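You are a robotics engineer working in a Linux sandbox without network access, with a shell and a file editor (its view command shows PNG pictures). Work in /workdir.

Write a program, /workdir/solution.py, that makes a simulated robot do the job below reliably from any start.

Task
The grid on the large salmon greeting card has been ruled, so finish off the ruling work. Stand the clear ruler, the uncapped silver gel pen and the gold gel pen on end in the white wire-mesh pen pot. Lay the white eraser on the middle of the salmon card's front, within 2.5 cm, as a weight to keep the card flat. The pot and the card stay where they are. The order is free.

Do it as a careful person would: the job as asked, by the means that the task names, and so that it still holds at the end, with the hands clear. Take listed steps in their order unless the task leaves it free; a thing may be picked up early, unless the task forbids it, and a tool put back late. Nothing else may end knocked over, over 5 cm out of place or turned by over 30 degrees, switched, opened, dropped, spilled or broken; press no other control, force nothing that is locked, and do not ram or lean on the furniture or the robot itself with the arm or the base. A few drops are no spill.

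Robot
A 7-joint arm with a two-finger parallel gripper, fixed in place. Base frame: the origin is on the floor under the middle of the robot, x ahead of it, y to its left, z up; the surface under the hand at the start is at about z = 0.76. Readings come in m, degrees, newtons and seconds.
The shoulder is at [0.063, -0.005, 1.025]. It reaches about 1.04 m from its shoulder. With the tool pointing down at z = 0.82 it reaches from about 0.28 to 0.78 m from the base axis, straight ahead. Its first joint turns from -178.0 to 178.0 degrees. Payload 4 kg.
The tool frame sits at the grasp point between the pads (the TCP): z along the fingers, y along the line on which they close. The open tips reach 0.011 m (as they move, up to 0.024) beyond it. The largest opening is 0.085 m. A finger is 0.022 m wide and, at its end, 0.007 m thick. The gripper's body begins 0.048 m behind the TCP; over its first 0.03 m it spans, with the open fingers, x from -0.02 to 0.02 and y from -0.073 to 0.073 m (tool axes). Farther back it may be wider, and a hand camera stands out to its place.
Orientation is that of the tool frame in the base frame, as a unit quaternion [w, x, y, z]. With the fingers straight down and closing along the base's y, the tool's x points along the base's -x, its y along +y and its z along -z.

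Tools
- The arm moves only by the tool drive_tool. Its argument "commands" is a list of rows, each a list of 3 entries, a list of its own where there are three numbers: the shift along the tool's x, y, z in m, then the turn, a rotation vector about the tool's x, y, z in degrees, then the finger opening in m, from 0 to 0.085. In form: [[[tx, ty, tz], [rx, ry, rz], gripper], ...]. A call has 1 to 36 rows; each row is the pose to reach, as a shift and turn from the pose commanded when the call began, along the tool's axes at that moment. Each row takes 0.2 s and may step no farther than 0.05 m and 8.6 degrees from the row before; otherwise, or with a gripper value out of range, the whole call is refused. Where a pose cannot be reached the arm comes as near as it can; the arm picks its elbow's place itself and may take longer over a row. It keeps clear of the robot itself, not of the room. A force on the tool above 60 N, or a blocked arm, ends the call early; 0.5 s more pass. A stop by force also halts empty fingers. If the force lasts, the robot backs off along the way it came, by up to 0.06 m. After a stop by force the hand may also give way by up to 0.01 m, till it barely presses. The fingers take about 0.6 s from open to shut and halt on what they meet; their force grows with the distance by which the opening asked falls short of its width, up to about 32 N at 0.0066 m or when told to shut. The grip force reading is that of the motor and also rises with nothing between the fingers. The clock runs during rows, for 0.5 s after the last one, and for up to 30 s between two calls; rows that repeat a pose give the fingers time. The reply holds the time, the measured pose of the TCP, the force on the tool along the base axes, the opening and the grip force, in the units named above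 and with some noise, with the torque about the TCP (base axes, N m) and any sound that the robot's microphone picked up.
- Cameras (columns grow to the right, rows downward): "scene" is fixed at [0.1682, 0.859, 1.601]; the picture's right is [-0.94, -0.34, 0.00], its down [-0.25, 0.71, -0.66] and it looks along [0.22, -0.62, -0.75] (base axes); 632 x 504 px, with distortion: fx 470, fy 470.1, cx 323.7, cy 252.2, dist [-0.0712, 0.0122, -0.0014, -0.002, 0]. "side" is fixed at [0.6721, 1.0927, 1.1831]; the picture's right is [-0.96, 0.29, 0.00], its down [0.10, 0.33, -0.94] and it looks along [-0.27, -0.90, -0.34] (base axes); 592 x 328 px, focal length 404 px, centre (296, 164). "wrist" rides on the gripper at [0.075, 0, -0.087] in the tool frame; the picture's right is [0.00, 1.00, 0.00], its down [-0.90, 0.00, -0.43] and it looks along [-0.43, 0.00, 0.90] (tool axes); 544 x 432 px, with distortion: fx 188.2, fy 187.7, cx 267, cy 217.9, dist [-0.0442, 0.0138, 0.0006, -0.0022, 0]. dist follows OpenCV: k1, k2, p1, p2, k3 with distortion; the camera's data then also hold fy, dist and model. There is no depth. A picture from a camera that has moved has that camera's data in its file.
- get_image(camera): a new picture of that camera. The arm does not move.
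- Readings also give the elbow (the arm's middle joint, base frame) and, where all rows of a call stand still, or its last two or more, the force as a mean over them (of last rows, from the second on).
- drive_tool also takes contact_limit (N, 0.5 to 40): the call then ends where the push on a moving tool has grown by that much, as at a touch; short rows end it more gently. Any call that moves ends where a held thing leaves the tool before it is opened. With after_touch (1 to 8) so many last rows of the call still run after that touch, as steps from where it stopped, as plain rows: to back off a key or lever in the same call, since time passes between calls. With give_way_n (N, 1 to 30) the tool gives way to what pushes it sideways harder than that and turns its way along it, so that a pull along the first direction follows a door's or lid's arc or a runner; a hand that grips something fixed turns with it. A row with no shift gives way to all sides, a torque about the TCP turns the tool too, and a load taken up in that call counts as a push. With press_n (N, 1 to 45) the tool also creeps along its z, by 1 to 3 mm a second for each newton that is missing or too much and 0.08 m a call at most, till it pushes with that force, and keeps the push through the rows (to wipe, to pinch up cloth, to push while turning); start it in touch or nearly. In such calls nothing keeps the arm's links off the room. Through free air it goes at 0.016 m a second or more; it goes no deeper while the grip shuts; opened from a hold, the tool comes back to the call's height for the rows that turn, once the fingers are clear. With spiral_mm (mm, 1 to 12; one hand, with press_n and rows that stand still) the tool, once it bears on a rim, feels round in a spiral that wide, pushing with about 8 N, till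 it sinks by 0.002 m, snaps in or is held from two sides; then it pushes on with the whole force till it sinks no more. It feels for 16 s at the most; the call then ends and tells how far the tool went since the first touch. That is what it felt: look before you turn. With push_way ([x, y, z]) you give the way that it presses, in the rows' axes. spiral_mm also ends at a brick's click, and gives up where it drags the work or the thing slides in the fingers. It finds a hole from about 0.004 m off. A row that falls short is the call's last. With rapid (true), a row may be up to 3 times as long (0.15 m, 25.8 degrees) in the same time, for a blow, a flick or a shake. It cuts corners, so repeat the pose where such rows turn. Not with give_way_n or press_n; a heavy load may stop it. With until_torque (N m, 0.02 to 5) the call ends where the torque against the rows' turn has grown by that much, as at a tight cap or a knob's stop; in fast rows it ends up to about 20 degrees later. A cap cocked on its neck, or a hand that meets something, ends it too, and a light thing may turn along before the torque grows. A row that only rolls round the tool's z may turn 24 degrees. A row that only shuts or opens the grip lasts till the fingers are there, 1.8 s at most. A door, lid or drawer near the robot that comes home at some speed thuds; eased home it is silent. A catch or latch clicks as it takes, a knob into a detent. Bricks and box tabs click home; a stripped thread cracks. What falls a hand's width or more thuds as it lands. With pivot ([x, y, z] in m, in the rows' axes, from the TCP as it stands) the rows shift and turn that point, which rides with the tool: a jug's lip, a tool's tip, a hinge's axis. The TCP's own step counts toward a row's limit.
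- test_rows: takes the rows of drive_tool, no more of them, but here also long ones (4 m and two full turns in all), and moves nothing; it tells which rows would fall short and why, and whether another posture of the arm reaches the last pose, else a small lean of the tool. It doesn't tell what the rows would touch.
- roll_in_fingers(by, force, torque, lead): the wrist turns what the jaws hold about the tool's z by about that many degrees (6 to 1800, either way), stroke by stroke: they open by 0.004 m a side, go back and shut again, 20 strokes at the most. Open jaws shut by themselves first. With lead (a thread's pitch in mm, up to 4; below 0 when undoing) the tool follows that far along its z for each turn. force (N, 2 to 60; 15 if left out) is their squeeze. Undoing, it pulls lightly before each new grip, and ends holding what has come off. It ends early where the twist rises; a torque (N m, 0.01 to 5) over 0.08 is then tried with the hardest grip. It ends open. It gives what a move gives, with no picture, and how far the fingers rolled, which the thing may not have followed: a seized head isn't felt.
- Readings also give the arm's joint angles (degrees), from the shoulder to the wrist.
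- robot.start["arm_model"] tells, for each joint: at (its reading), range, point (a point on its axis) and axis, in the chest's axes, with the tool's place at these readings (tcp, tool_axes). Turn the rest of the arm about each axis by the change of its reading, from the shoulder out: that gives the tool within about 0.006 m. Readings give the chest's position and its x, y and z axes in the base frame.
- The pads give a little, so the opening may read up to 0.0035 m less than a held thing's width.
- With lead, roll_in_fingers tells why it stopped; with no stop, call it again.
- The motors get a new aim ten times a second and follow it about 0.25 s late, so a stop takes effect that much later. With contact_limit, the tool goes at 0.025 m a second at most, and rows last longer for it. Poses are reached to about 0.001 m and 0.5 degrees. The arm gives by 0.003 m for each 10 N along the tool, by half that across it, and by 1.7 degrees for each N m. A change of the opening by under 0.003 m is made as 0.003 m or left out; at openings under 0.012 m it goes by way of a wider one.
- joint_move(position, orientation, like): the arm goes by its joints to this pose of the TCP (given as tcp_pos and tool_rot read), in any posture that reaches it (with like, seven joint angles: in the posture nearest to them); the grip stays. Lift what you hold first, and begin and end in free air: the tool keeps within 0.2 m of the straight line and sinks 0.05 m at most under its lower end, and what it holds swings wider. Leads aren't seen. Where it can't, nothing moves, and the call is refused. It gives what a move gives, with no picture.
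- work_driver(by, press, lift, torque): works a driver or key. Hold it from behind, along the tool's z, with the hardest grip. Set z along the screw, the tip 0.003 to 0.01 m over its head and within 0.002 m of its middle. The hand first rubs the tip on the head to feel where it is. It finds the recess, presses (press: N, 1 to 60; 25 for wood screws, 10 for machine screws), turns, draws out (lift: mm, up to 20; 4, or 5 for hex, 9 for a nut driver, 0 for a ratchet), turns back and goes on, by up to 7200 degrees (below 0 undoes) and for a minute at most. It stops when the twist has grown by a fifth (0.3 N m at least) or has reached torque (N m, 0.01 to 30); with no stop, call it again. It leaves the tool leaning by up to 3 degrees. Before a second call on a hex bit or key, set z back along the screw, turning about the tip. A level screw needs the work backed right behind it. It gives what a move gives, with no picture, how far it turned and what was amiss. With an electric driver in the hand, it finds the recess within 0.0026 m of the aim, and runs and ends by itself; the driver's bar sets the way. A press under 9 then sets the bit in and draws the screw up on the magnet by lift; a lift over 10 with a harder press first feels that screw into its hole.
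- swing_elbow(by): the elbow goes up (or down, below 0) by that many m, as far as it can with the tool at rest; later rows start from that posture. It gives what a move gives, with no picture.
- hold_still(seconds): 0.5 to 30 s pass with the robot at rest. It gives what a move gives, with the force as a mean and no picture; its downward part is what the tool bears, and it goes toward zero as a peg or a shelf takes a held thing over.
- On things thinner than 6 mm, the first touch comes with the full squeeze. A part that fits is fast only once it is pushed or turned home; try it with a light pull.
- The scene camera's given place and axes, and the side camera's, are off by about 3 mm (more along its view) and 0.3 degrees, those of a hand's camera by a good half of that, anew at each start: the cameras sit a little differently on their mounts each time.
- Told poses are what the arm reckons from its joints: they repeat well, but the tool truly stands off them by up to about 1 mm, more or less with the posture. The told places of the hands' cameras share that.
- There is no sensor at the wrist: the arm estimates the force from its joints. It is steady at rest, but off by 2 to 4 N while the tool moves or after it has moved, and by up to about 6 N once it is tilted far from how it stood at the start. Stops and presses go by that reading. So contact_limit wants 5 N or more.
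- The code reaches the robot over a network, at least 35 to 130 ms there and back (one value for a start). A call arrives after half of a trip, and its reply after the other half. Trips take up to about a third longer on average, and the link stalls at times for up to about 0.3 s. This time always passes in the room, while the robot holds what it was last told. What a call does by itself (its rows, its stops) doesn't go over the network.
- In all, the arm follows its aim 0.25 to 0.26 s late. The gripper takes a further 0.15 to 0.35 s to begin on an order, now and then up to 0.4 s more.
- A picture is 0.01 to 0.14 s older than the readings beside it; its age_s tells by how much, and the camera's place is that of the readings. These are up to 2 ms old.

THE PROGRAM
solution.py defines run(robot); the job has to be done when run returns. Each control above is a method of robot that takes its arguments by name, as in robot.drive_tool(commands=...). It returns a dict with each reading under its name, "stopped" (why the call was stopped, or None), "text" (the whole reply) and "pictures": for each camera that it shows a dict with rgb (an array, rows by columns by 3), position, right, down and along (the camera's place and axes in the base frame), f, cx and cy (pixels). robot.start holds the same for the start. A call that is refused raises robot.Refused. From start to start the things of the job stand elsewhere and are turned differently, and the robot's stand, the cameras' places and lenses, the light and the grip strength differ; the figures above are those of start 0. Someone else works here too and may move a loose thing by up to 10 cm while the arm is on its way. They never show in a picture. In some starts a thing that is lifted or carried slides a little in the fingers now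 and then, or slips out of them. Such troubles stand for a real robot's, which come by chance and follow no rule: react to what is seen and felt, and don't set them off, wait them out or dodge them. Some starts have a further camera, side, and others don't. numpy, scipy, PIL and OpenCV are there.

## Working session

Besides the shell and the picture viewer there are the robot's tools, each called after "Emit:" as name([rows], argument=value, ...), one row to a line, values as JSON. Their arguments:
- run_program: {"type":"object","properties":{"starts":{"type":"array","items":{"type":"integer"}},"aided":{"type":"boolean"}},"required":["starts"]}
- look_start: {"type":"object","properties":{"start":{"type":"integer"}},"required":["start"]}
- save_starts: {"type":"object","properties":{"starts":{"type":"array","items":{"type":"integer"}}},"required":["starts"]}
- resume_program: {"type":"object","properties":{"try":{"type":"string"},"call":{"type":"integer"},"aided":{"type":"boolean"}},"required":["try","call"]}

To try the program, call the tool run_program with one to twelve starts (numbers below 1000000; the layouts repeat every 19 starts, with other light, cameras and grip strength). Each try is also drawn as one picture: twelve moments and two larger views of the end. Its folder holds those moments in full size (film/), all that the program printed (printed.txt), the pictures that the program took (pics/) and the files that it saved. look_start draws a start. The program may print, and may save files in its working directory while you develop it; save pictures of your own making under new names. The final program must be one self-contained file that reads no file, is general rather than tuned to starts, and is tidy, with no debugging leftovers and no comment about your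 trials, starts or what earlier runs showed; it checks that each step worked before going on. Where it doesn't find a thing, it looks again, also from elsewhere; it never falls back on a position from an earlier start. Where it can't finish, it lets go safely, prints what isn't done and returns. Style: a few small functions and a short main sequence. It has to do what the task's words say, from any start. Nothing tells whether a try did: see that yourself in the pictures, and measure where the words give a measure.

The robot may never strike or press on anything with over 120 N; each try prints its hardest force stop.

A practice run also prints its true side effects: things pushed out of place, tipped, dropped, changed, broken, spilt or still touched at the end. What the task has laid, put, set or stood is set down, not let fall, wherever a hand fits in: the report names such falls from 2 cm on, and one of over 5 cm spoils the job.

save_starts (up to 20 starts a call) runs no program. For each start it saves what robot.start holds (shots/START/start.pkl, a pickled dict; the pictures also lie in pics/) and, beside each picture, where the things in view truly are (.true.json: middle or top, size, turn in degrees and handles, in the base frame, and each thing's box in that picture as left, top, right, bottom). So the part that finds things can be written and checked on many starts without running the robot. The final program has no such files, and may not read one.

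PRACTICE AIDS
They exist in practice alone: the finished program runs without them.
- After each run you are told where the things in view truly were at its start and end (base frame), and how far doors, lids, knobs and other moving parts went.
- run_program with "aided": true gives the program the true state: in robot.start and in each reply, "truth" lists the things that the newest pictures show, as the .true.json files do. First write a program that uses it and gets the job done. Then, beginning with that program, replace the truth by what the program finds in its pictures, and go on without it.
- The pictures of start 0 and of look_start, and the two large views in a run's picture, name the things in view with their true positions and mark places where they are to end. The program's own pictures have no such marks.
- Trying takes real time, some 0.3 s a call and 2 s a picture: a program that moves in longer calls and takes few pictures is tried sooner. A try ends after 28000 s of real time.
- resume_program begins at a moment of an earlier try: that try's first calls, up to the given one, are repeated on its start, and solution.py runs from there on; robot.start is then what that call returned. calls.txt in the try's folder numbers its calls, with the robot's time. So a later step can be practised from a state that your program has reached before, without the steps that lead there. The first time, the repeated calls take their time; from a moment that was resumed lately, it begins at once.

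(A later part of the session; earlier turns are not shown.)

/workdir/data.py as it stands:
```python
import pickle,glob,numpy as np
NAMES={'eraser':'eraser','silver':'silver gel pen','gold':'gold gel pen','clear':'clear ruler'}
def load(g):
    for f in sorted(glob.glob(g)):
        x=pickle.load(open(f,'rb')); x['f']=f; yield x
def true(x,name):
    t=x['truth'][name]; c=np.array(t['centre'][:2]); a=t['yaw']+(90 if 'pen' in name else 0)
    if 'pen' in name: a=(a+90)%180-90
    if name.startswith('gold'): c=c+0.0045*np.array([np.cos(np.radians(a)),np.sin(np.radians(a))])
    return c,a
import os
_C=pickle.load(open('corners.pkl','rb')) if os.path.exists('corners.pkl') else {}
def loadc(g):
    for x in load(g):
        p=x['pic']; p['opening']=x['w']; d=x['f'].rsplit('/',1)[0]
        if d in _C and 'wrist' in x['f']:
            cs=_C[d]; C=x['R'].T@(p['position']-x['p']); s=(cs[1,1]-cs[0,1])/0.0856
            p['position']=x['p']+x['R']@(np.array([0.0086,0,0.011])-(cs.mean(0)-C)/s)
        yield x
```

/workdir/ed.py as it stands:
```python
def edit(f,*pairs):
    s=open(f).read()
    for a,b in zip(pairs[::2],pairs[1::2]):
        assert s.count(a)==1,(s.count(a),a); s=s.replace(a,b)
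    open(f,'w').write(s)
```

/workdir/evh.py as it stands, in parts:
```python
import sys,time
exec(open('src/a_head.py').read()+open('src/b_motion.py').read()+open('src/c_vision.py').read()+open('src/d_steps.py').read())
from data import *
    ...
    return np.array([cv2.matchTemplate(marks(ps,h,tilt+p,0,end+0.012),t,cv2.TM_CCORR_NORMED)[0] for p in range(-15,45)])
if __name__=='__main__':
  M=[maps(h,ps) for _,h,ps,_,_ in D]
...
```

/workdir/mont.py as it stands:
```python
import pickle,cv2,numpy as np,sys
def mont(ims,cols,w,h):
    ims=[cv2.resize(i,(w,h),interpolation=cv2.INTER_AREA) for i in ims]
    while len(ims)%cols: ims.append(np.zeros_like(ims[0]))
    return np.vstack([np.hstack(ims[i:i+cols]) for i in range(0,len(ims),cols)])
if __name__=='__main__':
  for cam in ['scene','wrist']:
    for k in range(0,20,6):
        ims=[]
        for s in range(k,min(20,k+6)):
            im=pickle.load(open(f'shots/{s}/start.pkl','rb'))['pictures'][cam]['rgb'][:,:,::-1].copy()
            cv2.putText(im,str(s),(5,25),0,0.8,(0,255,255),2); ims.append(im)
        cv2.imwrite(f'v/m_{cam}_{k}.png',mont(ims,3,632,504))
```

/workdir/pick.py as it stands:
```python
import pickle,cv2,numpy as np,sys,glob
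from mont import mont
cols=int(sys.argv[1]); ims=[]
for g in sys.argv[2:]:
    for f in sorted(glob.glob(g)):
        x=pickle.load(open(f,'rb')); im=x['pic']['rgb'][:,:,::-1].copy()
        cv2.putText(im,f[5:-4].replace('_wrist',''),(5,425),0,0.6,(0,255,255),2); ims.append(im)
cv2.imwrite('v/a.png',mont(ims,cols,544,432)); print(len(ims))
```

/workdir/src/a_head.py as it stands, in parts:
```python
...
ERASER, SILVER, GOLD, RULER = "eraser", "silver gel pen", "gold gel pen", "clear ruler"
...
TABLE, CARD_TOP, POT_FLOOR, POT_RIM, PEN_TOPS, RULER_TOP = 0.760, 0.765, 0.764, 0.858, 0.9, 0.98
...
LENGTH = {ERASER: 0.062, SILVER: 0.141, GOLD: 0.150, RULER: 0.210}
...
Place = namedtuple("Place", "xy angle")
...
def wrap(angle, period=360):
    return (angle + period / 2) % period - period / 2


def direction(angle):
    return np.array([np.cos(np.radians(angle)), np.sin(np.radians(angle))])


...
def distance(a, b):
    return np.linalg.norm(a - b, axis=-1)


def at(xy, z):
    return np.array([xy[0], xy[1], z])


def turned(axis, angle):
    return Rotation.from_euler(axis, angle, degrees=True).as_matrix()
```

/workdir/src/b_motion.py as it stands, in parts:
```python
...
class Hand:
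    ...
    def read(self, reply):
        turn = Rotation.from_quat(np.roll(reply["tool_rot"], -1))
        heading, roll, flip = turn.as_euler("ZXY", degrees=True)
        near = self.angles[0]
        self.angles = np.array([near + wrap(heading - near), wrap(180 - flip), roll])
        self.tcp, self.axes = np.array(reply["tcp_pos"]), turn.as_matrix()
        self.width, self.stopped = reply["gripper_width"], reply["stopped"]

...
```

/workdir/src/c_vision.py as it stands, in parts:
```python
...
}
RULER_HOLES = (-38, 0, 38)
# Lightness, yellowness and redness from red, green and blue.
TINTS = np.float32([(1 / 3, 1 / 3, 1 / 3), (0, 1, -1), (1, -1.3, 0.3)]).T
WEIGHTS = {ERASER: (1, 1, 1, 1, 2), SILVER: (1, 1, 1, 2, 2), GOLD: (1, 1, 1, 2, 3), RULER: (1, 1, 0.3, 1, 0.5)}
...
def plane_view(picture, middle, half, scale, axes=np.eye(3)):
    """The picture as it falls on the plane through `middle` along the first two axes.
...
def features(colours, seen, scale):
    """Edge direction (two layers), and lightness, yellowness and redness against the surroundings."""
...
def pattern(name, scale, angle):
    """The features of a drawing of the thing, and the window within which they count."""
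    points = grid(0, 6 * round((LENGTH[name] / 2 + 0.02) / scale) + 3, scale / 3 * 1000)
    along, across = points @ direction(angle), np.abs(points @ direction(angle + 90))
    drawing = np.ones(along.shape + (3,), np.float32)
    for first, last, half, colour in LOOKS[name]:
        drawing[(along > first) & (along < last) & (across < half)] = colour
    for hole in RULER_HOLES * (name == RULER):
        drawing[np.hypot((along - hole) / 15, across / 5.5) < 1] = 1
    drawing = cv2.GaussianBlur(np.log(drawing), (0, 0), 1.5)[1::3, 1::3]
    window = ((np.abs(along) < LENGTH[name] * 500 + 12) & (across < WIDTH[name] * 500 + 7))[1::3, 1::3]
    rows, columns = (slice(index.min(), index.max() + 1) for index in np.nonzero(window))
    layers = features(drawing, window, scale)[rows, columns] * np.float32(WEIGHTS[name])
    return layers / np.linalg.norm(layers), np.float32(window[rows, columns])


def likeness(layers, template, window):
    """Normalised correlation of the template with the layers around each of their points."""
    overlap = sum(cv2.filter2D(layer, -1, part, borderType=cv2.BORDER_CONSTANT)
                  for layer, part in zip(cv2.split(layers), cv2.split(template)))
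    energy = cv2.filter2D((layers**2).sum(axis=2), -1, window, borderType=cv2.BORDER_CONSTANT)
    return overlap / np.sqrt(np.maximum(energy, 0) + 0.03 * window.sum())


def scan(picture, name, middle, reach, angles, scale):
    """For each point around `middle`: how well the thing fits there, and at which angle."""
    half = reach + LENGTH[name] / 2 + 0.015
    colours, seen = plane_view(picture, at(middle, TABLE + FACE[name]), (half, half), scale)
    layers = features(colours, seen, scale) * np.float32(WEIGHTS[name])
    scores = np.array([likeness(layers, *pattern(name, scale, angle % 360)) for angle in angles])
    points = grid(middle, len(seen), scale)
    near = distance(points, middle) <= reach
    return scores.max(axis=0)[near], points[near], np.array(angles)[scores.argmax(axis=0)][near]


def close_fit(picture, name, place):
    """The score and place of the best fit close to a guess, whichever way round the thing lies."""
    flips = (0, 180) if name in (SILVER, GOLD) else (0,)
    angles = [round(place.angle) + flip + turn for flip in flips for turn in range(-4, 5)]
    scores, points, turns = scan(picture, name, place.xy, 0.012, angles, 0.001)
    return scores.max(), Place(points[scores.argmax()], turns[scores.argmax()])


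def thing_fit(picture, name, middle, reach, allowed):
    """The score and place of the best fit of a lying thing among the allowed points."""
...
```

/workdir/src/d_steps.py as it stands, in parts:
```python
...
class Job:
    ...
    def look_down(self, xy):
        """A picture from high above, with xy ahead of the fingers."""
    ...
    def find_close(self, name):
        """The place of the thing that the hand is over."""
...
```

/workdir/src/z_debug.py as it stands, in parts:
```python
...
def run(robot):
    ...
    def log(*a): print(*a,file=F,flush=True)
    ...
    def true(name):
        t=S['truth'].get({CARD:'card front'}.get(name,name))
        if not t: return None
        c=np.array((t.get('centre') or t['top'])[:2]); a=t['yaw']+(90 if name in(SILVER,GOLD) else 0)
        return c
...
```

```bash
cd /workdir && python st.py runs/020_* | cut -c1-230; for s in 221 200 13 234; do echo == $s; grep -B4 -A1 "left the tool" runs/020_start$s/log.txt | cut -c1-210; done; grep -B4 -A1 "left the tool" runs/016_start109/log.txt | cut -c1-210
```

```text
== runs/020_start13 Setback: the move was stopped in row 7: the held thing left the tool; the commanded pose is now the measured one. | Done. | t 355.9 pictures 47 | 
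    STOP stopped in row 7: the held thing left the tool; the commanded pose is now the measured one
    SETBACK
    hold 29 gold gel pen 0.64 pivot 35 slide 5 err [ 2. -0.  1.]
    hold 32 gold gel pen 0.57 pivot 34 slide 4 err [ 1. -0. -1.]
== runs/020_start16 Done. | t 325.9 pictures 43 | 
    hold 37 clear ruler 0.56 pivot 33 slide 2 err [ 2. -0. -7.]
    hold 40 clear ruler 0.62 pivot 33 slide 1 err [ 2. -1. -7.]
    touch seat True left 17.5
== runs/020_start19 Done. | t 317.3 pictures 43 | 
    hold 18 silver gel pen 0.38 pivot 0 slide 0 err [2. 1. 0.]
== runs/020_start200 Setback: the move was stopped in row 8: the held thing left the tool; the commanded pose is now the measured one. | Setback: the move was stopped in row 6: the held thing left the tool; the commanded pose is n
    STOP stopped in row 8: the held thing left the tool; the commanded pose is now the measured one
    SETBACK
    fit 11 eraser reach 0.12 0.37 [0.534 0.522] 14 err [-11. 165.]
    STOP stopped in row 6: the held thing left the tool; the commanded pose is now the measured one
    SETBACK
    hold 50 clear ruler 0.50 pivot 9 slide 0 err [ 1.  0. -1.]
    hold 53 clear ruler 0.49 pivot 9 slide 0 err [ 1.  1. -1.]
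    touch seat True left 17.5
== runs/020_start209 Done. | t 314.0 pictures 43 | 
    fit 5 pen pot reach 0.12 0.62 [0.372 0.078] 0 err [-2.  5.]
    fit 21 pen pot reach 0.12 0.61 [0.374 0.078] 0 err [0. 5.]
    hold 25 gold gel pen 0.45 pivot 44 slide 1 err [ 3. -1. -8.]
    hold 28 gold gel pen 0.40 pivot 44 slide 2 err [ 3. -1. -7.]
    fit 31 pen pot reach 0.12 0.49 [0.374 0.078] 0 err [0. 5.]
    hold 37 clear ruler 0.48 pivot 23 slide 0 err [ 1. -0. -2.]
    hold 40 clear ruler 0.59 pivot 23 slide 0 err [ 1. -1. -2.]
    fit 43 pen pot reach 0.12 0.48 [0.372 0.078] 0 err [-2.  5.]
== runs/020_start221 Setback: the move was stopped in row 6: the held thing left the tool; the commanded pose is now the measured one. | Setback: the gold gel pen could not be made out in the fingers. | Setback: the move was stopp
    STOP stopped in row 6: the held thing left the tool; the commanded pose is now the measured one
    SETBACK
    close_on 18 silver gel pen 0.55 [0.37   0.2804] 1 moved [-9. -1.] err [-10.   0.]
    hold 19 silver gel pen 0.28 pivot -14 slide 2 err [ 13.   1. -12.]
    hold 22 silver gel pen 0.63 pivot -1 slide 0 err [9. 1. 2.]
    hold 25 silver gel pen 0.66 pivot -1 slide 0 err [10.  1.  1.]
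    touch seat False left 1.8
    hold 28 silver gel pen 0.65 pivot -1 slide 0 err [10.  2.  2.]
    touch seat False left 2.0
    hold 31 silver gel pen 0.65 pivot -1 slide 0 err [10.  1.  2.]
    touch seat True left 2.9
    hold 38 gold gel pen 0.13 pivot 34 slide 5 err [ 24.  -1. -14.]
    hold 41 gold gel pen 0.14 pivot 35 slide 5 err [ 24.  -0. -14.]
    SETBACK
    STOP stopped in row 7: the held thing left the tool; the commanded pose is now the measured one
    SETBACK
    hold 50 gold gel pen 0.57 pivot 3 slide 0 err [ 8. -1.  3.]
    hold 53 gold gel pen 0.62 pivot 3 slide 0 err [ 9. -0.  2.]
    find_close 58 clear ruler 0.50 [0.318 0.354] 177 moved [11. -3.] err [-43.   3.]
== runs/020_start234 Setback: the move was stopped in row 5: the held thing left the tool; the commanded pose is now the measured one. | Done. | t 344.4 pictures 47 | 
    STOP stopped in row 5: the held thing left the tool; the commanded pose is now the measured one
    SETBACK
    close_on 18 silver gel pen 0.57 [0.421  0.2293] 178 moved [-7.  0.] err [-9.  0.]
    hold 19 silver gel pen 0.73 pivot 0 slide -1 err [7. 0. 2.]
    hold 22 silver gel pen 0.62 pivot -1 slide 0 err [ 9. -0.  1.]
    touch seat True left 3.8
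('close_on', 'clear ruler') 7 med 0.67 [(0.63, '020_start13/40'), (0.63, '020_start16/36'), (0.64, '020_start19/36')]
('close_on', 'eraser') 12 med 0.38 [(0.31, '020_start200/22'), (0.33, '020_start200/18'), (0.33, '020_start209/9')]
('close_on', 'gold gel pen') 9 med 0.61 [(0.55, '020_start221/46'), (0.56, '020_start221/37'), (0.58, '020_start16/24')]
('close_on', 'silver gel pen') 7 med 0.55 [(0.53, '020_start209/14'), (0.54, '020_start19/14'), (0.54, '020_start200/27')]
('find_close', 'clear ruler') 15 med 0.68 [(0.5, '020_start221/58'), (0.63, '020_start16/33'), (0.63, '020_start209/33')]
('find_close', 'eraser') 12 med 0.68 [(0.59, '020_start209/8'), (0.65, '020_start200/21'), (0.66, '020_start221/8')]
('find_close', 'gold gel pen') 9 med 0.62 [(0.58, '020_start221/36'), (0.58, '020_start221/45'), (0.6, '020_start16/23')]
('find_close', 'silver gel pen') 7 med 0.59 [(0.57, '020_start209/13'), (0.58, '020_start19/13'), (0.58, '020_start200/26')]
('fit', 'clear ruler') 15 med 0.71 [(0.65, '020_start13/36'), (0.65, '020_start19/34'), (0.69, '020_start13/38')]
('fit', 'eraser') 20 med 0.59 [(0.37, '020_start200/11'), (0.53, '020_start209/7'), (0.56, '020_start16/11')]
('fit', 'gold gel pen') 9 med 0.59 [(0.55, '020_start221/44'), (0.57, '020_start221/35'), (0.58, '020_start234/26')]
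('fit', 'pen pot') 49 med 0.54 [(0.39, '020_start19/15'), (0.4, '020_start16/37'), (0.42, '020_start209/15')]
('fit', 'salmon card') 26 med 0.94 [(0.72, '020_start209/6'), (0.91, '020_start209/10'), (0.92, '020_start16/6')]
('fit', 'silver gel pen') 7 med 0.59 [(0.57, '020_start19/12'), (0.58, '020_start13/16'), (0.58, '020_start209/12')]
('fit', "table's edge") 7 med 0.59 [(0.45, '020_start234/38'), (0.47, '020_start221/60'), (0.57, '020_start16/34')]
('hold', 'clear ruler') 14 med 0.57 [(0.43, '020_start221/63'), (0.48, '020_start209/37'), (0.49, '020_start200/53')]
('hold', 'gold gel pen') 16 med 0.64 [(0.13, '020_start221/38'), (0.14, '020_start221/41'), (0.4, '020_start209/28')]
('hold', 'silver gel pen') 17 med 0.63 [(0.28, '020_start221/19'), (0.38, '020_start19/18'), (0.44, '020_start16/15')]
('table', 'clear ruler') 7 med 0.34 [(0.37, '020_start200/56'), (0.34, '020_start234/47'), (0.34, '020_start221/69')]
('table', 'eraser') 4 med 0.65 [(0.68, '020_start200/14'), (0.66, '020_start200/13'), (0.65, '020_start200/15')]
('table', 'gold gel pen') 7 med 0.44 [(0.45, '020_start13/35'), (0.44, '020_start209/31'), (0.44, '020_start19/31')]
('table', 'silver gel pen') 7 med 0.41 [(0.44, '020_start221/34'), (0.42, '020_start209/21'), (0.41, '020_start200/34')]
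== 221
touch pick_up True left 4.4
      drive_tool 1 60.3 [0.4032, 0.5433, 0.7848] [50.9, 50.0, 1.4, 87.1, -37.4, 28.3, 70.8] [-1.0, -1.4, 1.0] 0.0462 0.1  
      drive_tool 6 63.1 [0.4031, 0.5431, 0.7862] [50.7, 49.8, 1.1, 87.3, -37.5, 28.2, 71.0] [0.7, -1.5, 3.8] 0.0218 28.3  
close_on 9 eraser 0.36 [0.4051 0.553 ] -86 moved [2. 1.] err [2. 1.]
      drive_tool 7 65.1 [0.4026, 0.543, 0.9035] [54.1, 39.5, 6.8, 82.3, -30.7, 42.7, 60.5] [0.6, -1.2, -1.2] 0.0 21.2 stopped in row 6: the held thing left the tool; the commanded pose is now the measured one 
SETBACK
--
touch pick_up True left 4.2
      drive_tool 1 289.5 [0.4408, 0.4498, 0.7855] [43.7, 58.9, -3.3, 60.8, -6.3, 69.0, 137.2] [0.2, -2.1, -1.2] 0.0363 0.2  
      drive_tool 6 292.3 [0.4408, 0.4498, 0.7858] [43.7, 58.8, -3.3, 60.8, -6.2, 69.0, 137.2] [-0.1, -2.4, -0.2] 0.0141 28.4  
close_on 46 gold gel pen 0.55 [0.383  0.4507] 1 moved [-1.  1.] err [ 5. -0.]
      drive_tool 7 295.1 [0.4407, 0.4499, 0.945] [44.1, 50.3, -3.0, 48.3, -6.3, 90.0, 134.3] [-0.6, -2.1, -2.1] 0.0 20.7 stopped in row 7: the held thing left the tool; the commanded pose is now the measured on
SETBACK
== 200
      drive_tool 1 59.8 [0.4363, 0.5246, 0.785] [47.3, 50.6, 1.8, 85.5, -37.9, 30.6, 74.5] [0.3, -0.1, -1.1] 0.0459 0.1  
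      drive_tool 6 62.5 [0.4366, 0.5236, 0.7862] [47.0, 50.5, 1.6, 85.6, -38.0, 30.7, 74.7] [0.0, 2.4, 2.1] 0.0219 20.8  
close_on 9 eraser 0.39 [0.4356 0.532 ] -92 moved [-1. -1.] err [-1.  1.]
      drive_tool 7 64.8 [0.4359, 0.5248, 0.9433] [51.6, 38.0, 9.4, 77.3, -30.6, 50.5, 61.8] [0.5, 0.5, -0.5] 0.0219 21.0  
      drive_tool 10 67.0 [0.5675, 0.3082, 0.9369] [47.0, 30.3, 27.1, 95.7, -33.0, 36.1, 36.5] [-0.9, 1.8, -0.5] 0.0 17.3 stopped in row 8: the held thing left the tool; the commanded pose is now the measured on
SETBACK
--
touch pick_up True left 2.3
      drive_tool 1 115.6 [0.54, 0.3523, 0.785] [33.1, 44.2, 0.4, 102.0, -34.9, 11.8, 48.1] [-0.7, 0.9, -0.3] 0.0465 0.1  
      drive_tool 6 118.6 [0.5401, 0.3523, 0.7864] [33.1, 44.0, 0.4, 102.1, -34.9, 11.7, 48.1] [-0.5, 0.9, 1.8] 0.0219 21.2  
close_on 18 eraser 0.33 [0.5446 0.3584] -134 moved [-1.  0.] err [-0.  0.]
      drive_tool 7 120.3 [0.5407, 0.3522, 0.9105] [41.2, 31.6, 12.7, 96.7, -27.2, 30.6, 37.1] [-1.5, 0.8, -0.6] 0.0 17.5 stopped in row 6: the held thing left the tool; the commanded pose is now the measured on
SETBACK
== 13
touch pick_up True left 3.0
      drive_tool 1 64.3 [0.4657, 0.5629, 0.7849] [49.6, 55.5, 5.6, 73.5, -36.4, 37.5, 68.6] [0.0, 0.5, 0.8] 0.0461 0.1  
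      drive_tool 6 67.1 [0.4648, 0.5626, 0.7862] [49.6, 55.2, 5.5, 74.0, -36.5, 37.1, 68.8] [-0.7, 0.4, 3.7] 0.0221 26.3  
close_on 9 eraser 0.38 [0.4639 0.571 ] -94 moved [-1.  0.] err [-2.  0.]
      drive_tool 7 69.6 [0.4654, 0.5636, 0.944] [52.5, 44.3, 11.8, 65.1, -31.0, 56.0, 58.0] [1.5, -0.8, -0.2] 0.0112 0.1 stopped in row 7: the held thing left the tool; the commanded pose is now the measured on
SETBACK
== 234
touch pick_up True left 3.1
      drive_tool 1 61.3 [0.4883, 0.5206, 0.7854] [44.3, 54.2, 3.9, 76.5, -36.1, 37.7, 74.5] [0.2, -1.0, 0.5] 0.046 0.0  
      drive_tool 6 63.9 [0.4881, 0.5208, 0.7863] [44.4, 54.0, 3.9, 76.7, -36.3, 37.5, 74.2] [-0.8, -0.6, 4.0] 0.0221 42.1  
close_on 9 eraser 0.41 [0.4871 0.528 ] -90 moved [-1. -1.] err [-1.  0.]
      drive_tool 7 65.6 [0.4884, 0.5204, 0.8867] [45.9, 45.9, 7.0, 72.6, -31.4, 48.7, 66.4] [0.2, 0.2, 0.9] 0.0 30.8 stopped in row 5: the held thing left the tool; the commanded pose is now the measured one 
SETBACK
      drive_tool 1 59.2 [0.4035, 0.5307, 0.7842] [49.0, 49.4, -0.1, 88.7, -36.6, 27.8, 72.7] [-1.9, -1.1, 5.9] 0.0468 1.2  
      drive_tool 6 62.3 [0.4035, 0.5312, 0.7866] [48.6, 49.1, -0.6, 88.8, -36.6, 27.7, 73.0] [-2.2, -1.2, 8.9] 0.0218 25.2  
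close_on 9 eraser 0.36 [0.4043 0.538 ] -86 moved [1. 0.] err [ 1. -0.]
      drive_tool 7 64.5 [0.4032, 0.5306, 0.9407] [53.8, 36.2, 7.8, 80.9, -28.9, 47.9, 60.0] [-1.6, 0.7, 1.6] 0.0218 24.3  
      drive_tool 10 66.9 [0.5903, 0.269, 0.9336] [46.1, 31.2, 30.9, 95.7, -33.2, 35.9, 30.6] [-0.3, 0.4, 1.3] 0.0 18.8 stopped in row 10: the held thing left the tool; the commanded pose is now the measured one
SETBACK
```

```bash
cd /workdir && python pick.py 3 'runs/020_start221/p018*' 'runs/020_start234/p018*' 'runs/016_start110/p014*' 'runs/020_start221/p038*' 'runs/020_start209/p006*' 'runs/020_start200/p011*'
```

```text
6
```

View /workdir/v/a.png

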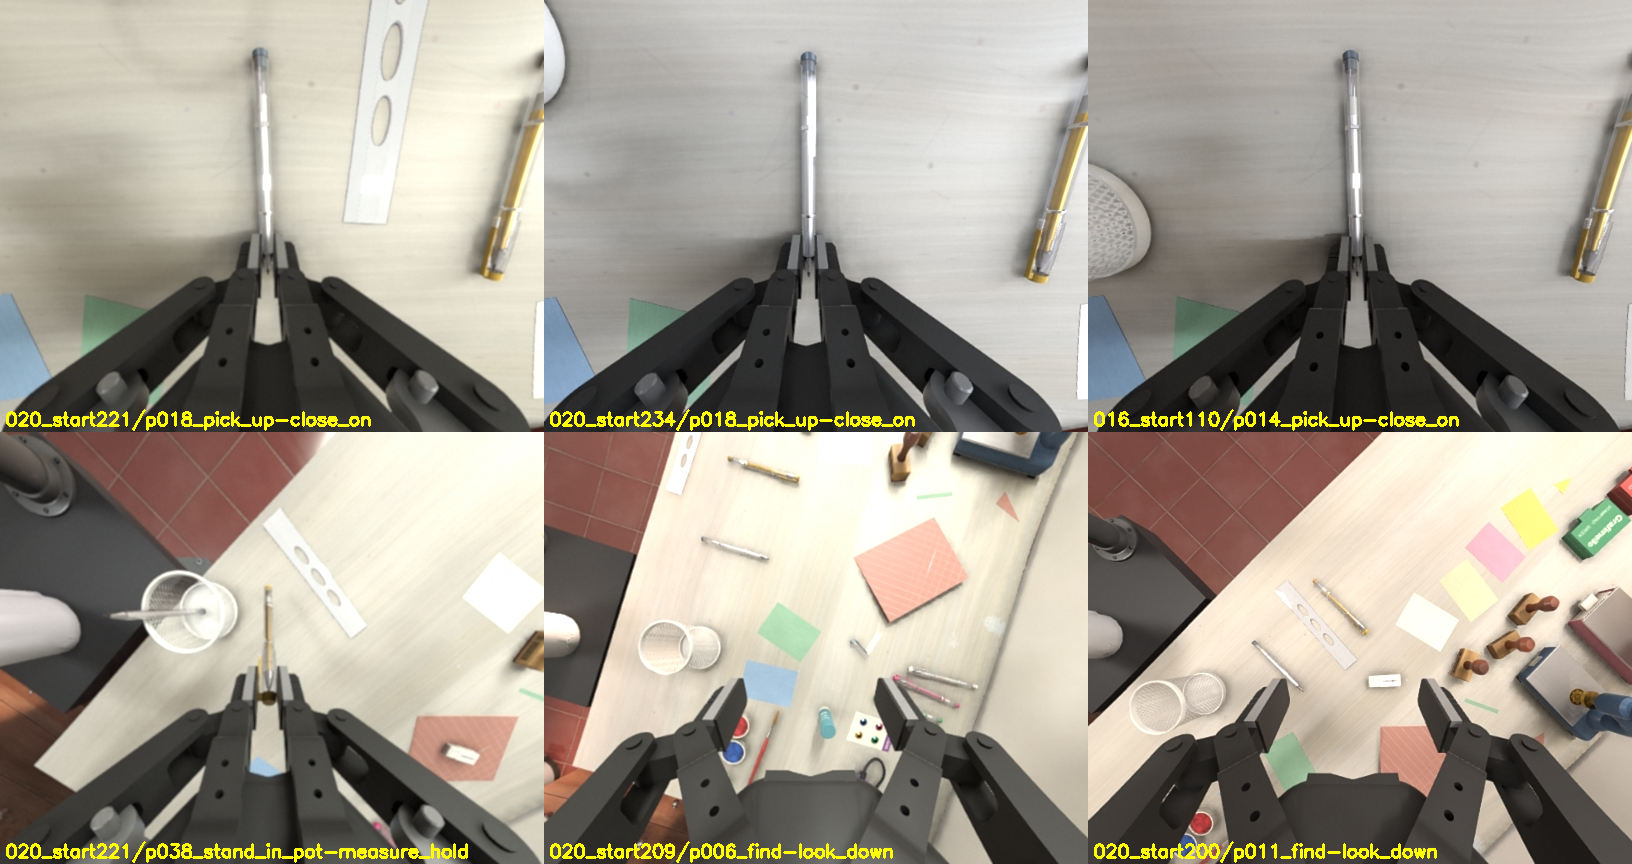

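```bash
cd /workdir && cat > ev4.py <<'E'
"""offline: true / false scores and errors of thing fits.  usage: ev4.py NAME [glob] ; env G=gain"""
import sys,os,glob,pickle,numpy as np,cv2
from multiprocessing import Pool
cv2.setNumThreads(1)
src=''.join(open(f'src/{f}.py').read() for f in('a_head','b_motion','c_vision'))
exec(src); exec(os.environ.get('X',''))
from data import true
NAME={'e':ERASER,'s':SILVER,'g':GOLD,'r':RULER}
def edge_x(x):
    return 0.24 if x['truth']['card front']['top'][0]>0.75 else 0.19
def one(a):
    f,name=a; x=pickle.load(open(f,'rb')); p=x['pic']
    if name not in x['truth'] or 'card front' not in x['truth']: return
    t=x['truth'][name]
    if name not in x['seen'] or t['centre'][2]>0.775: return
    c,ang=true(x,name)
    g=float(os.environ.get('G',0))
    cols,seen=plane_view(p,at(c,TABLE),(LENGTH[name]/2,0.01),0.002,turned('Z',ang))
    if seen.mean()<0.9 and 'close_on' not in f: return
    if g:
        cols,seen=plane_view(p,at(c,TABLE),(0.1,0.1),0.002); lvl=np.exp(np.median(cols[seen].mean(axis=1)))-8
        p=dict(p,rgb=np.uint8(np.clip(p['rgb']*(255*g/lvl),0,255)))
    kind='close_on' if 'close_on' in f else 'close' if 'find_close' in f else 'far'
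    if kind=='far' and distance(p['position'][:2],c)>0.22: return
    if kind!='far' and distance(p['tcp'][:2],c)>0.08: return
    s,pl=close_fit(p,name,Place(c,ang))
    e=pl.xy-c; al=e@direction(ang)*1000; ac=e@direction(ang+90)*1000
    fs,fp=0,None
    if kind!='close_on' and not os.environ.get('NF'):
        pot=np.array(x['truth']['pen pot']['centre'][:2]); ex=edge_x(x)
        def ok(q):
            d=q-c
            return (q[...,0]>ex)&(distance(q,pot)>0.04)&((abs(d@direction(ang))>LENGTH[name]*0.75+0.015)|(abs(d@direction(ang+90))>0.035))
        fs,fp=thing_fit(p,name,c,0.16,ok)
    return f[5:-4],kind,s,al,ac,wrap(pl.angle-ang,360 if 'pen' in name else 180),fs,fp
if __name__=='__main__':
    np.set_printoptions(precision=3,suppress=True)
    for key in sys.argv[1]:
        name=NAME[key]; fs=[]
        for g in sys.argv[2:] or ['runs/01[56]_*','runs/02*']:
            for k in ('find-look_down','find_close','close_on'): fs+=sorted(glob.glob(f'{g}/p*{k}.pkl'))
        with Pool(2) as P: R=[r for r in P.map(one,[(f,name) for f in fs],8) if r]
        for kind in('far','close','close_on'):
            r=[q for q in R if q[1]==kind]
            if not r: continue
            s,al,ac,da,f=(np.array([q[i] for q in r]) for i in(2,3,4,5,6))
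            print(f'{name:15s}{kind:9s}n={len(r):3d} score',np.percentile(s,[0,5,20,50]).round(2),'along',np.percentile(al,[0,5,50,95,100]).round(),'across',abs(ac).max().round(),'ang>4',(abs(da)>4).sum(),'false',np.percentile(f,[50,95,100]).round(2))
            if os.environ.get('V'):
                n=int(os.environ['V'])
                for q in sorted(r,key=lambda q:q[2])[:n]: print('    low',q[0],'%.2f %.0f %.0f false %.2f'%(q[2],q[3],q[4],q[6]))
                if kind!='close_on':
                  for q in sorted(r,key=lambda q:-q[6])[:n]: print('    false',q[0],'%.2f'%q[6],q[7])
E
time V=2 python ev4.py esgr
```

```text
eraser         far      n= 30 score [0.53 0.58 0.61 0.64] along [-3. -2. -0.  2.  2.] across 4.0 ang>4 0 false [0.4  0.43 0.43]
    low 020_start209/p007_find-look_down 0.53 -1 -1 false 0.40
    low 020_start221/p007_find-look_down 0.58 -1 -1 false 0.42
    false 016_start108/p007_find-look_down 0.43 Place(xy=array([0.609, 0.554]), angle=np.int64(104))
    false 016_start113/p007_find-look_down 0.43 Place(xy=array([0.533, 0.571]), angle=np.int64(14))
eraser         close    n= 30 score [0.59 0.65 0.67 0.68] along [-1. -1. -1.  3. 10.] across 4.0 ang>4 0 false [0.38 0.44 0.44]
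    low 020_start209/p008_approach-find_close 0.59 -1 -2 false 0.33
    low 020_start200/p021_approach-find_close 0.64 -1 -1 false 0.36
    false 016_start108/p008_approach-find_close 0.44 Place(xy=array([0.605, 0.565]), angle=np.int64(106))
    false 020_start13/p008_approach-find_close 0.44 Place(xy=array([0.603, 0.565]), angle=np.int64(104))
eraser         close_on n= 26 score [0.27 0.32 0.34 0.38] along [-2. -1. -0.  1.  2.] across 3.0 ang>4 0 false [0. 0. 0.]
    low 016_start109/p018_pick_up-close_on 0.27 -0 1 false 0.00
    low 020_start200/p022_pick_up-close_on 0.31 -1 -1 false 0.00
silver gel pen far      n= 66 score [0.51 0.56 0.59 0.61] along [-4. -3. -1.  0.  1.] across 4.0 ang>4 0 false [0.38 0.44 0.44]
    low 020_start16/p005_find-look_down 0.51 0 3 false 0.36
    low 020_start19/p007_find-look_down 0.54 -2 -1 false 0.35
    false 016_start113/p005_find-look_down 0.44 Place(xy=array([0.388, 0.428]), angle=np.int64(179))
    false 020_start221/p005_find-look_down 0.44 Place(xy=array([0.395, 0.43 ]), angle=np.int64(176))
silver gel pen close    n= 22 score [0.57 0.58 0.6  0.62] along [-2. -2. -1.  0.  1.] across 2.0 ang>4 0 false [0.37 0.4  0.4 ]
    low 020_start209/p013_approach-find_close 0.57 -2 1 false 0.35
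    low 020_start19/p013_approach-find_close 0.58 -1 -0 false 0.35
    false 016_start112/p027_approach-find_close 0.40 Place(xy=array([0.358, 0.041]), angle=np.int64(93))
    false 016_start113/p013_approach-find_close 0.40 Place(xy=array([0.267, 0.377]), angle=np.int64(264))
silver gel pen close_on n= 22 score [0.53 0.53 0.55 0.57] along [-10.  -9.  -2.   0.   1.] across 3.0 ang>4 1 false [0. 0. 0.]
    low 020_start209/p014_pick_up-close_on 0.53 -2 1 false 0.00
    low 015_start100/p014_pick_up-close_on 0.53 -1 3 false 0.00
gold gel pen   far      n= 55 score [0.47 0.54 0.57 0.58] along [-5. -4. -2.  0.  0.] across 4.0 ang>4 6 false [0.3  0.38 0.44]
    low 015_start104/p005_find-look_down 0.47 -2 1 false 0.35
    low 020_start16/p007_find-look_down 0.53 -3 -1 false 0.36
    false 016_start112/p005_find-look_down 0.44 Place(xy=array([0.301, 0.424]), angle=np.int64(84))
    false 020_start19/p007_find-look_down 0.40 Place(xy=array([0.382, 0.29 ]), angle=np.int64(180))
gold gel pen   close    n= 24 score [0.57 0.58 0.6  0.62] along [-2. -2. -1.  1.  1.] across 2.0 ang>4 0 false [0.32 0.37 0.38]
    low 016_start112/p015_approach-find_close 0.57 -1 -0 false 0.33
    low 020_start221/p045_approach-find_close 0.57 1 0 false 0.32
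    false 016_start110/p026_approach-find_close 0.38 Place(xy=array([0.388, 0.196]), angle=np.int64(274))
    false 020_start200/p036_approach-find_close 0.37 Place(xy=array([0.384, 0.233]), angle=np.int64(269))
gold gel pen   close_on n= 23 score [0.55 0.55 0.58 0.6 ] along [-2. -2.  0.  1.  1.] across 2.0 ang>4 0 false [0. 0. 0.]
    low 020_start221/p046_pick_up-close_on 0.55 1 -0 false 0.00
    low 020_start221/p037_pick_up-close_on 0.55 0 1 false 0.00
clear ruler    far      n= 81 score [0.14 0.3  0.56 0.71] along [-3. -2. -1.  1.  3.] across 4.0 ang>4 0 false [0.31 0.36 0.37]
    low 016_start112/p057_find-look_down 0.14 0 -3 false 0.30
    low 016_start112/p070_find-look_down 0.22 0 -3 false 0.28
    false 020_start234/p011_find-look_down 0.37 Place(xy=array([0.255, 0.333]), angle=np.int64(90))
    false 020_start234/p007_find-look_down 0.36 Place(xy=array([0.255, 0.332]), angle=np.int64(90))
clear ruler    close    n= 28 score [0.64 0.68 0.71 0.76] along [-10.  -2.   0.   1.   2.] across 5.0 ang>4 0 false [0.34 0.36 0.38]
    low 020_start13/p037_approach-find_close 0.64 0 -1 false 0.34
    low 015_start101/p039_approach-find_close 0.68 1 -2 false 0.34
    false 020_start209/p035_approach-find_close 0.38 Place(xy=array([0.207, 0.663]), angle=np.int64(90))
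    false 020_start234/p039_approach-find_close 0.36 Place(xy=array([0.257, 0.378]), angle=np.int64(90))
clear ruler    close_on n= 22 score [0.51 0.54 0.63 0.65] along [-3. -2.  0.  1.  1.] across 2.0 ang>4 0 false [0. 0. 0.]
    low 016_start106/p014_pick_up-close_on 0.51 0 2 false 0.00
    low 015_start100/p037_stand_ruler-close_on 0.53 -3 0 false 0.00
real	9m20.079s
user	17m33.119s
sys	0m7.809s
```

```bash
cd /workdir && cat > t13.py <<'E'
from ev4 import *
ims=[]
for n in (36,57,70,44,43,73):
    f=glob.glob(f'runs/016_start112/p{n:03d}*')[0]; x=pickle.load(open(f,'rb')); p=x['pic']
    c,ang=true(x,RULER)
    cols,seen=plane_view(p,at(c,TABLE),(0.06,0.13),0.001)
    L=features(cols,seen,0.001)
    raw=np.exp(cols)-8
    a=np.uint8(np.clip((raw-215)*6.3,0,255))[:,:,::-1]
    b=np.uint8(np.clip(np.dstack([L[...,0]]*3)*128+128,0,255))
    ims.append(np.hstack([a,b]))
cv2.imwrite('v/a.png',cv2.resize(np.vstack([np.hstack(ims[:3]),np.hstack(ims[3:])]),None,fx=2,fy=2,interpolation=cv2.INTER_NEAREST))
E
python t13.py
```

```text
(no output)
```

View /workdir/v/a.png

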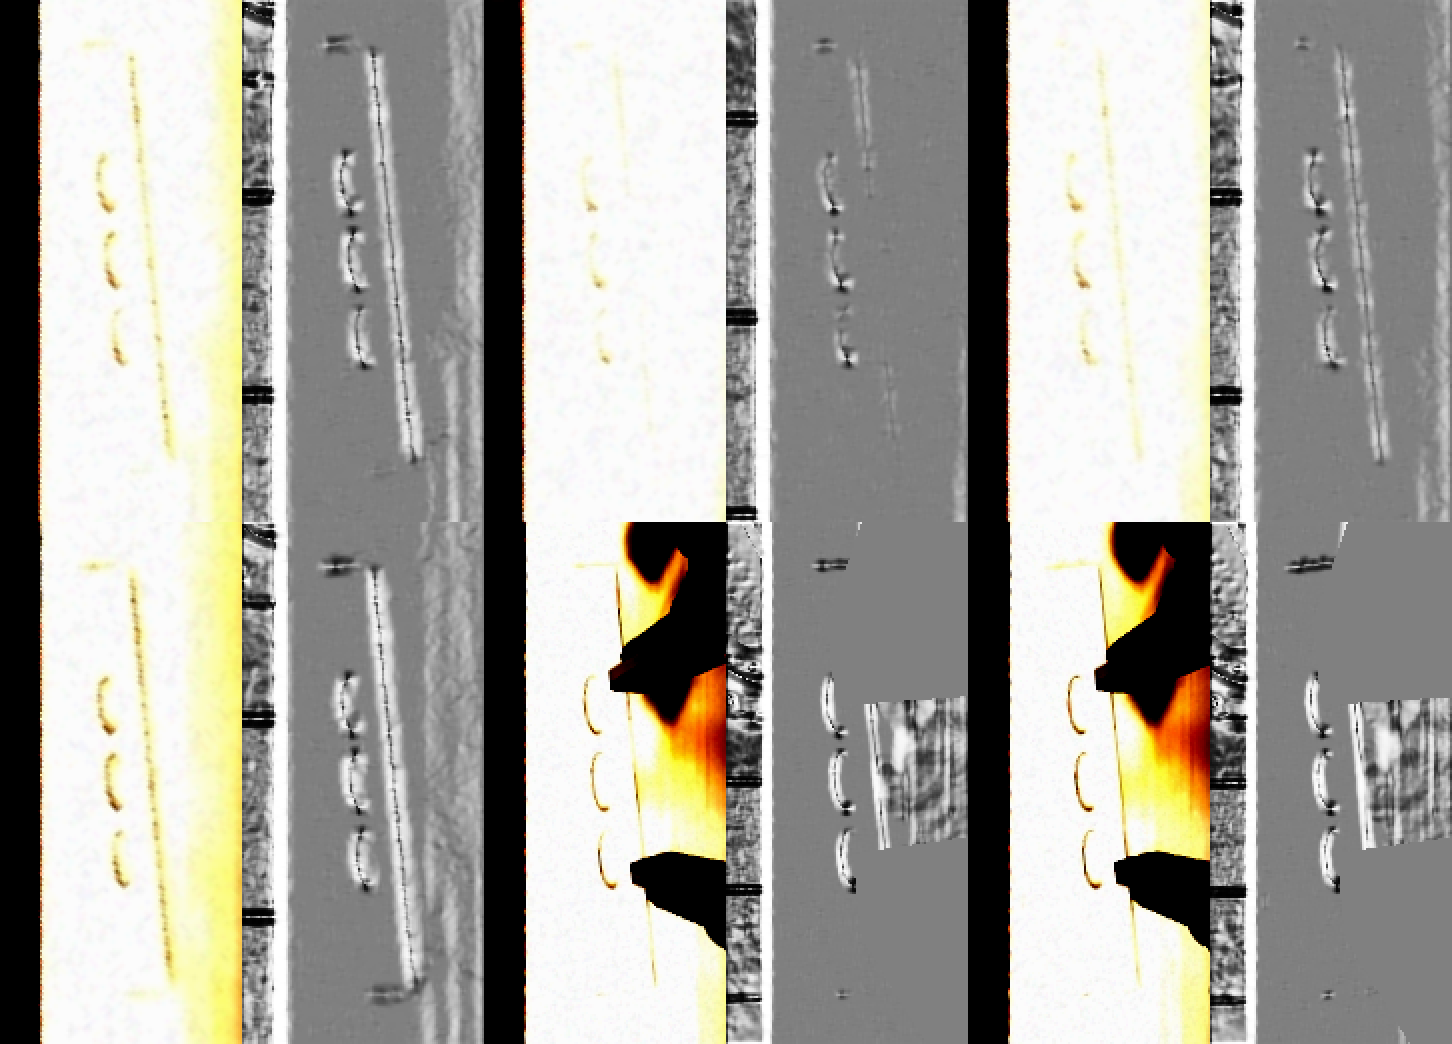

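```bash
cd /workdir && cp -r src src_v1 && cat > /tmp/e.py <<'E'
from ed import edit
edit('src/c_vision.py',
'''def likeness(layers, template, window):
    """Normalised correlation of the template with the layers around each of their points."""
    overlap = sum(cv2.filter2D(layer, -1, part, borderType=cv2.BORDER_CONSTANT)
                  for layer, part in zip(cv2.split(layers), cv2.split(template)))
    energy = cv2.filter2D((layers**2).sum(axis=2), -1, window, borderType=cv2.BORDER_CONSTANT)
    return overlap / np.sqrt(np.maximum(energy, 0) + 0.03 * window.sum())
''',
'''def correlate(image, kernel):
    return cv2.filter2D(np.float32(image), -1, kernel, borderType=cv2.BORDER_CONSTANT)


def likeness(layers, telling, template, window):
    """Normalised correlation of the template with the layers around each of their points."""
    overlap = sum(map(correlate, cv2.split(layers), cv2.split(template)))
    energy = correlate((layers**2).sum(axis=2) + 0.03 * telling, window)
    return overlap / np.sqrt(energy * correlate(telling, (template**2).sum(axis=2)))
''',
'''    scores = np.array([likeness(layers, *pattern(name, scale, angle % 360)) for angle in angles])
''',
'''    blown_out = cv2.erode(colours.min(axis=2), np.ones((3, 3))) > np.log(CLIP + 8)
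    telling = np.where(seen, np.where(blown_out, BLOWN, 1), HIDDEN)
    scores = np.array([likeness(layers, telling, *pattern(name, scale, angle % 360)) for angle in angles])
''',
'''RULER_HOLES = (-38, 0, 38)
''','''RULER_HOLES = (-38, 0, 38)
CLIP,BLOWN,HIDDEN=246,0.2,0.5
''')
edit('ev4.py',"if seen.mean()<0.9 and 'close_on' not in f: return","if seen.mean()<(0.5 if 'find_close' in f else 0.9) and 'close_on' not in f: return")
E
PYTHONPATH=. python /tmp/e.py
cat > t14.py <<'E'
from ev4 import *
fs=sorted(glob.glob('runs/016_start112/p*find-look_down.pkl')+glob.glob('runs/016_start112/p*find_close.pkl'))
with Pool(2) as P: R=[r for r in P.map(one,[(f,RULER) for f in fs]) if r]
print(' '.join('%s:%.2f/%.2f'%(r[0][14:17],r[2],r[6]) for r in R))
print([ (tuple(r[7].xy.round(2).tolist())) for r in R if r[6]>0.4])
E
for x in "BLOWN=0.2" "BLOWN=0.1" "BLOWN=0.1;CLIP=240"; do echo $x; X=$x python t14.py; done
```

```text
BLOWN=0.2
036:0.58/0.58 041:0.55/0.56 042:0.77/0.54 043:0.40/0.54 044:0.59/0.51 049:0.56/0.55 051:0.55/0.50 056:0.58/0.50 057:0.42/0.50 058:0.61/0.52 063:0.75/0.54 064:0.59/0.52 065:0.55/0.56 070:0.52/0.60 071:0.62/0.58 072:0.88/0.62 073:0.45/0.54 074:0.58/0.59 079:0.81/0.53 080:0.91/0.38 082:0.88/0.53
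[(0.31, 0.31), (0.31, 0.31), (0.26, 0.48), (0.26, 0.51), (0.26, 0.48), (0.31, 0.31), (0.26, 0.48), (0.26, 0.48), (0.26, 0.5), (0.26, 0.48), (0.25, 0.48), (0.31, 0.3), (0.31, 0.31), (0.32, 0.37), (0.31, 0.3), (0.27, 0.54), (0.26, 0.51), (0.31, 0.31), (0.26, 0.48), (0.27, 0.62)]
BLOWN=0.1
036:0.70/0.78 041:0.65/0.68 042:0.82/0.69 043:0.44/0.62 044:0.67/0.56 049:0.66/0.71 051:0.63/0.57 056:0.65/0.56 057:0.60/0.74 058:0.68/0.58 063:0.82/0.60 064:0.67/0.63 065:0.66/0.68 070:0.69/0.84 071:0.74/0.78 072:0.94/0.76 073:0.49/0.63 074:0.70/0.76 079:0.87/0.69 080:0.94/0.38 082:0.90/0.67
[(0.31, 0.31), (0.31, 0.3), (0.27, 0.53), (0.26, 0.51), (0.26, 0.51), (0.31, 0.3), (0.26, 0.5), (0.26, 0.48), (0.32, 0.47), (0.26, 0.48), (0.25, 0.48), (0.31, 0.3), (0.31, 0.3), (0.32, 0.37), (0.31, 0.3), (0.27, 0.54), (0.26, 0.51), (0.31, 0.31), (0.27, 0.5), (0.27, 0.62)]
BLOWN=0.1;CLIP=240
036:0.86/0.90 041:0.79/0.96 042:0.94/0.75 043:0.46/0.65 044:0.80/0.78 049:0.81/0.90 051:0.75/0.86 056:0.75/0.68 057:0.64/0.86 058:0.80/0.65 063:0.95/0.63 064:0.80/0.87 065:0.81/0.96 070:0.77/1.11 071:0.89/0.95 072:1.06/1.16 073:0.50/0.65 074:0.85/0.96 079:0.99/0.80 080:0.98/0.49 082:0.94/0.74
[(0.31, 0.31), (0.31, 0.31), (0.27, 0.53), (0.26, 0.51), (0.31, 0.3), (0.31, 0.31), (0.31, 0.3), (0.3, 0.31), (0.32, 0.49), (0.3, 0.3), (0.26, 0.48), (0.31, 0.3), (0.31, 0.31), (0.32, 0.44), (0.31, 0.3), (0.27, 0.54), (0.26, 0.51), (0.31, 0.31), (0.27, 0.53), (0.27, 0.54), (0.27, 0.62)]
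```

```bash
cd /workdir && cat > /tmp/e.py <<'E'
from ed import edit
edit('src/c_vision.py',
'''    rows, columns = (slice(index.min(), index.max() + 1) for index in np.nonzero(window))
    layers = features(drawing, window, scale)[rows, columns] * np.float32(WEIGHTS[name])
    return layers / np.linalg.norm(layers), np.float32(window[rows, columns])
''',
'''    box = tuple(slice(index.min(), index.max() + 1) for index in np.nonzero(window))
    layers = features(drawing, window, scale)[box] * np.float32(WEIGHTS[name])
    first, last, half, stress = STRESS[name]
    stressed = ((np.abs(along) > first) & (np.abs(along) < last) & (across < half))[1::3, 1::3]
    return layers, np.float32(window * np.where(stressed, stress, 1))[box]
''',
'''    overlap = sum(map(correlate, cv2.split(layers), cv2.split(template)))
''','''    overlap = sum(map(correlate, cv2.split(layers), cv2.split(template * window[..., None])))
''',
'''correlate(telling, (template**2).sum(axis=2)))''','''correlate(telling, window * (template**2).sum(axis=2)))''',
'''CLIP,BLOWN,HIDDEN=246,0.2,0.5
''','''CLIP,BLOWN,HIDDEN=246,0.5,0.5
STRESS = {ERASER: (0, 0, 0, 1), SILVER: (55, 90, 20, 3), GOLD: (55, 90, 20, 1), RULER: (-1, 60, 10, 6)}
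''')
E
PYTHONPATH=. python /tmp/e.py
for x in "BLOWN=1;HIDDEN=1" "BLOWN=0.4" "BLOWN=0.4;STRESS[RULER]=(-1,60,10,15)" "BLOWN=0.4;STRESS[RULER]=(-1,60,10,15);WEIGHTS[RULER]=(1,1.5,0.3,0.7,0.3)"; do echo $x; X=$x python t14.py; done
```

```text
BLOWN=1;HIDDEN=1
036:0.35/0.28 041:0.34/0.29 042:0.55/0.32 043:0.31/0.20 044:0.39/0.31 049:0.34/0.27 051:0.38/0.30 056:0.40/0.30 057:0.23/0.25 058:0.44/0.32 063:0.56/0.33 064:0.39/0.29 065:0.33/0.29 070:0.27/0.27 071:0.37/0.29 072:0.65/0.32 073:0.34/0.19 074:0.34/0.28 079:0.60/0.33 080:0.74/0.32 082:0.71/0.33
[]
BLOWN=0.4
036:0.50/0.39 041:0.47/0.42 042:0.67/0.42 043:0.43/0.32 044:0.52/0.42 049:0.46/0.38 051:0.49/0.41 056:0.51/0.42 057:0.40/0.33 058:0.56/0.39 063:0.70/0.42 064:0.51/0.39 065:0.46/0.41 070:0.42/0.34 071:0.51/0.37 072:0.76/0.49 073:0.47/0.33 074:0.49/0.37 079:0.72/0.41 080:0.88/0.33 082:0.82/0.34
[(0.32, 0.39), (0.26, 0.48), (0.31, 0.34), (0.31, 0.34), (0.3, 0.26), (0.26, 0.48), (0.32, 0.31), (0.27, 0.54), (0.26, 0.49)]
BLOWN=0.4;STRESS[RULER]=(-1,60,10,15)
036:0.51/0.41 041:0.48/0.42 042:0.66/0.45 043:0.46/0.27 044:0.54/0.46 049:0.47/0.42 051:0.50/0.44 056:0.52/0.47 057:0.43/0.36 058:0.57/0.44 063:0.71/0.43 064:0.52/0.42 065:0.47/0.45 070:0.43/0.37 071:0.52/0.41 072:0.75/0.54 073:0.49/0.28 074:0.50/0.41 079:0.72/0.43 080:0.88/0.36 082:0.82/0.36
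[(0.32, 0.29), (0.32, 0.41), (0.27, 0.5), (0.31, 0.32), (0.32, 0.35), (0.31, 0.34), (0.31, 0.29), (0.31, 0.31), (0.26, 0.48), (0.32, 0.38), (0.32, 0.31), (0.32, 0.35), (0.27, 0.54), (0.32, 0.3), (0.27, 0.53)]
BLOWN=0.4;STRESS[RULER]=(-1,60,10,15);WEIGHTS[RULER]=(1,1.5,0.3,0.7,0.3)
036:0.51/0.36 041:0.49/0.36 042:0.63/0.37 043:0.51/0.30 044:0.55/0.38 049:0.48/0.36 051:0.51/0.37 056:0.54/0.40 057:0.47/0.33 058:0.58/0.36 063:0.70/0.39 064:0.51/0.35 065:0.48/0.40 070:0.45/0.35 071:0.52/0.37 072:0.71/0.36 073:0.54/0.27 074:0.51/0.36 079:0.69/0.36 080:0.83/0.27 082:0.78/0.33
[(0.3, 0.26), (0.32, 0.31)]
```

```bash
cd /workdir && for x in "BLOWN=0.4;STRESS[RULER]=(-1,60,10,15);WEIGHTS[RULER]=(1,1,0.3,0.5,0.3)" "BLOWN=0.35;STRESS[RULER]=(-1,60,9,10);WEIGHTS[RULER]=(1,1,0.1,0.1,0.1)" "BLOWN=0.35;STRESS[RULER]=(-1,60,9,30);WEIGHTS[RULER]=(1,1,0.3,0.3,0.3)"; do echo $x; X=$x python t14.py; done
```

```text
BLOWN=0.4;STRESS[RULER]=(-1,60,10,15);WEIGHTS[RULER]=(1,1,0.3,0.5,0.3)
036:0.58/0.39 041:0.55/0.40 042:0.68/0.42 043:0.53/0.35 044:0.61/0.40 049:0.54/0.40 051:0.57/0.41 056:0.60/0.43 057:0.49/0.40 058:0.64/0.39 063:0.75/0.44 064:0.59/0.39 065:0.54/0.44 070:0.50/0.40 071:0.59/0.42 072:0.74/0.40 073:0.56/0.35 074:0.57/0.40 079:0.74/0.41 080:0.83/0.30 082:0.79/0.41
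[(0.32, 0.25), (0.26, 0.52), (0.31, 0.32), (0.32, 0.25), (0.3, 0.26), (0.26, 0.48), (0.32, 0.31), (0.31, 0.42), (0.32, 0.25), (0.37, 0.33), (0.36, 0.38)]
BLOWN=0.35;STRESS[RULER]=(-1,60,9,10);WEIGHTS[RULER]=(1,1,0.1,0.1,0.1)
036:0.63/0.42 041:0.59/0.41 042:0.70/0.45 043:0.57/0.38 044:0.66/0.44 049:0.58/0.40 051:0.61/0.45 056:0.64/0.45 057:0.54/0.45 058:0.68/0.39 063:0.77/0.48 064:0.63/0.35 065:0.59/0.47 070:0.56/0.46 071:0.63/0.42 072:0.75/0.41 073:0.60/0.38 074:0.62/0.43 079:0.75/0.42 080:0.81/0.33 082:0.79/0.48
[(0.32, 0.29), (0.32, 0.42), (0.26, 0.52), (0.3, 0.32), (0.31, 0.42), (0.32, 0.53), (0.3, 0.26), (0.33, 0.52), (0.26, 0.48), (0.32, 0.31), (0.32, 0.53), (0.32, 0.31), (0.26, 0.53), (0.32, 0.25), (0.26, 0.53), (0.32, 0.62)]
BLOWN=0.35;STRESS[RULER]=(-1,60,9,30);WEIGHTS[RULER]=(1,1,0.3,0.3,0.3)
036:0.63/0.46 041:0.59/0.46 042:0.69/0.47 043:0.58/0.42 044:0.66/0.42 049:0.58/0.45 051:0.61/0.41 056:0.64/0.50 057:0.56/0.48 058:0.68/0.44 063:0.77/0.50 064:0.62/0.41 065:0.58/0.52 070:0.56/0.49 071:0.63/0.46 072:0.75/0.43 073:0.60/0.42 074:0.62/0.48 079:0.75/0.45 080:0.82/0.36 082:0.79/0.45
[(0.32, 0.25), (0.32, 0.3), (0.26, 0.52), (0.24, 0.42), (0.31, 0.25), (0.32, 0.35), (0.25, 0.5), (0.3, 0.26), (0.33, 0.52), (0.3, 0.25), (0.26, 0.48), (0.25, 0.4), (0.32, 0.31), (0.33, 0.4), (0.32, 0.35), (0.26, 0.52), (0.25, 0.48), (0.32, 0.25), (0.26, 0.52), (0.25, 0.63)]
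```

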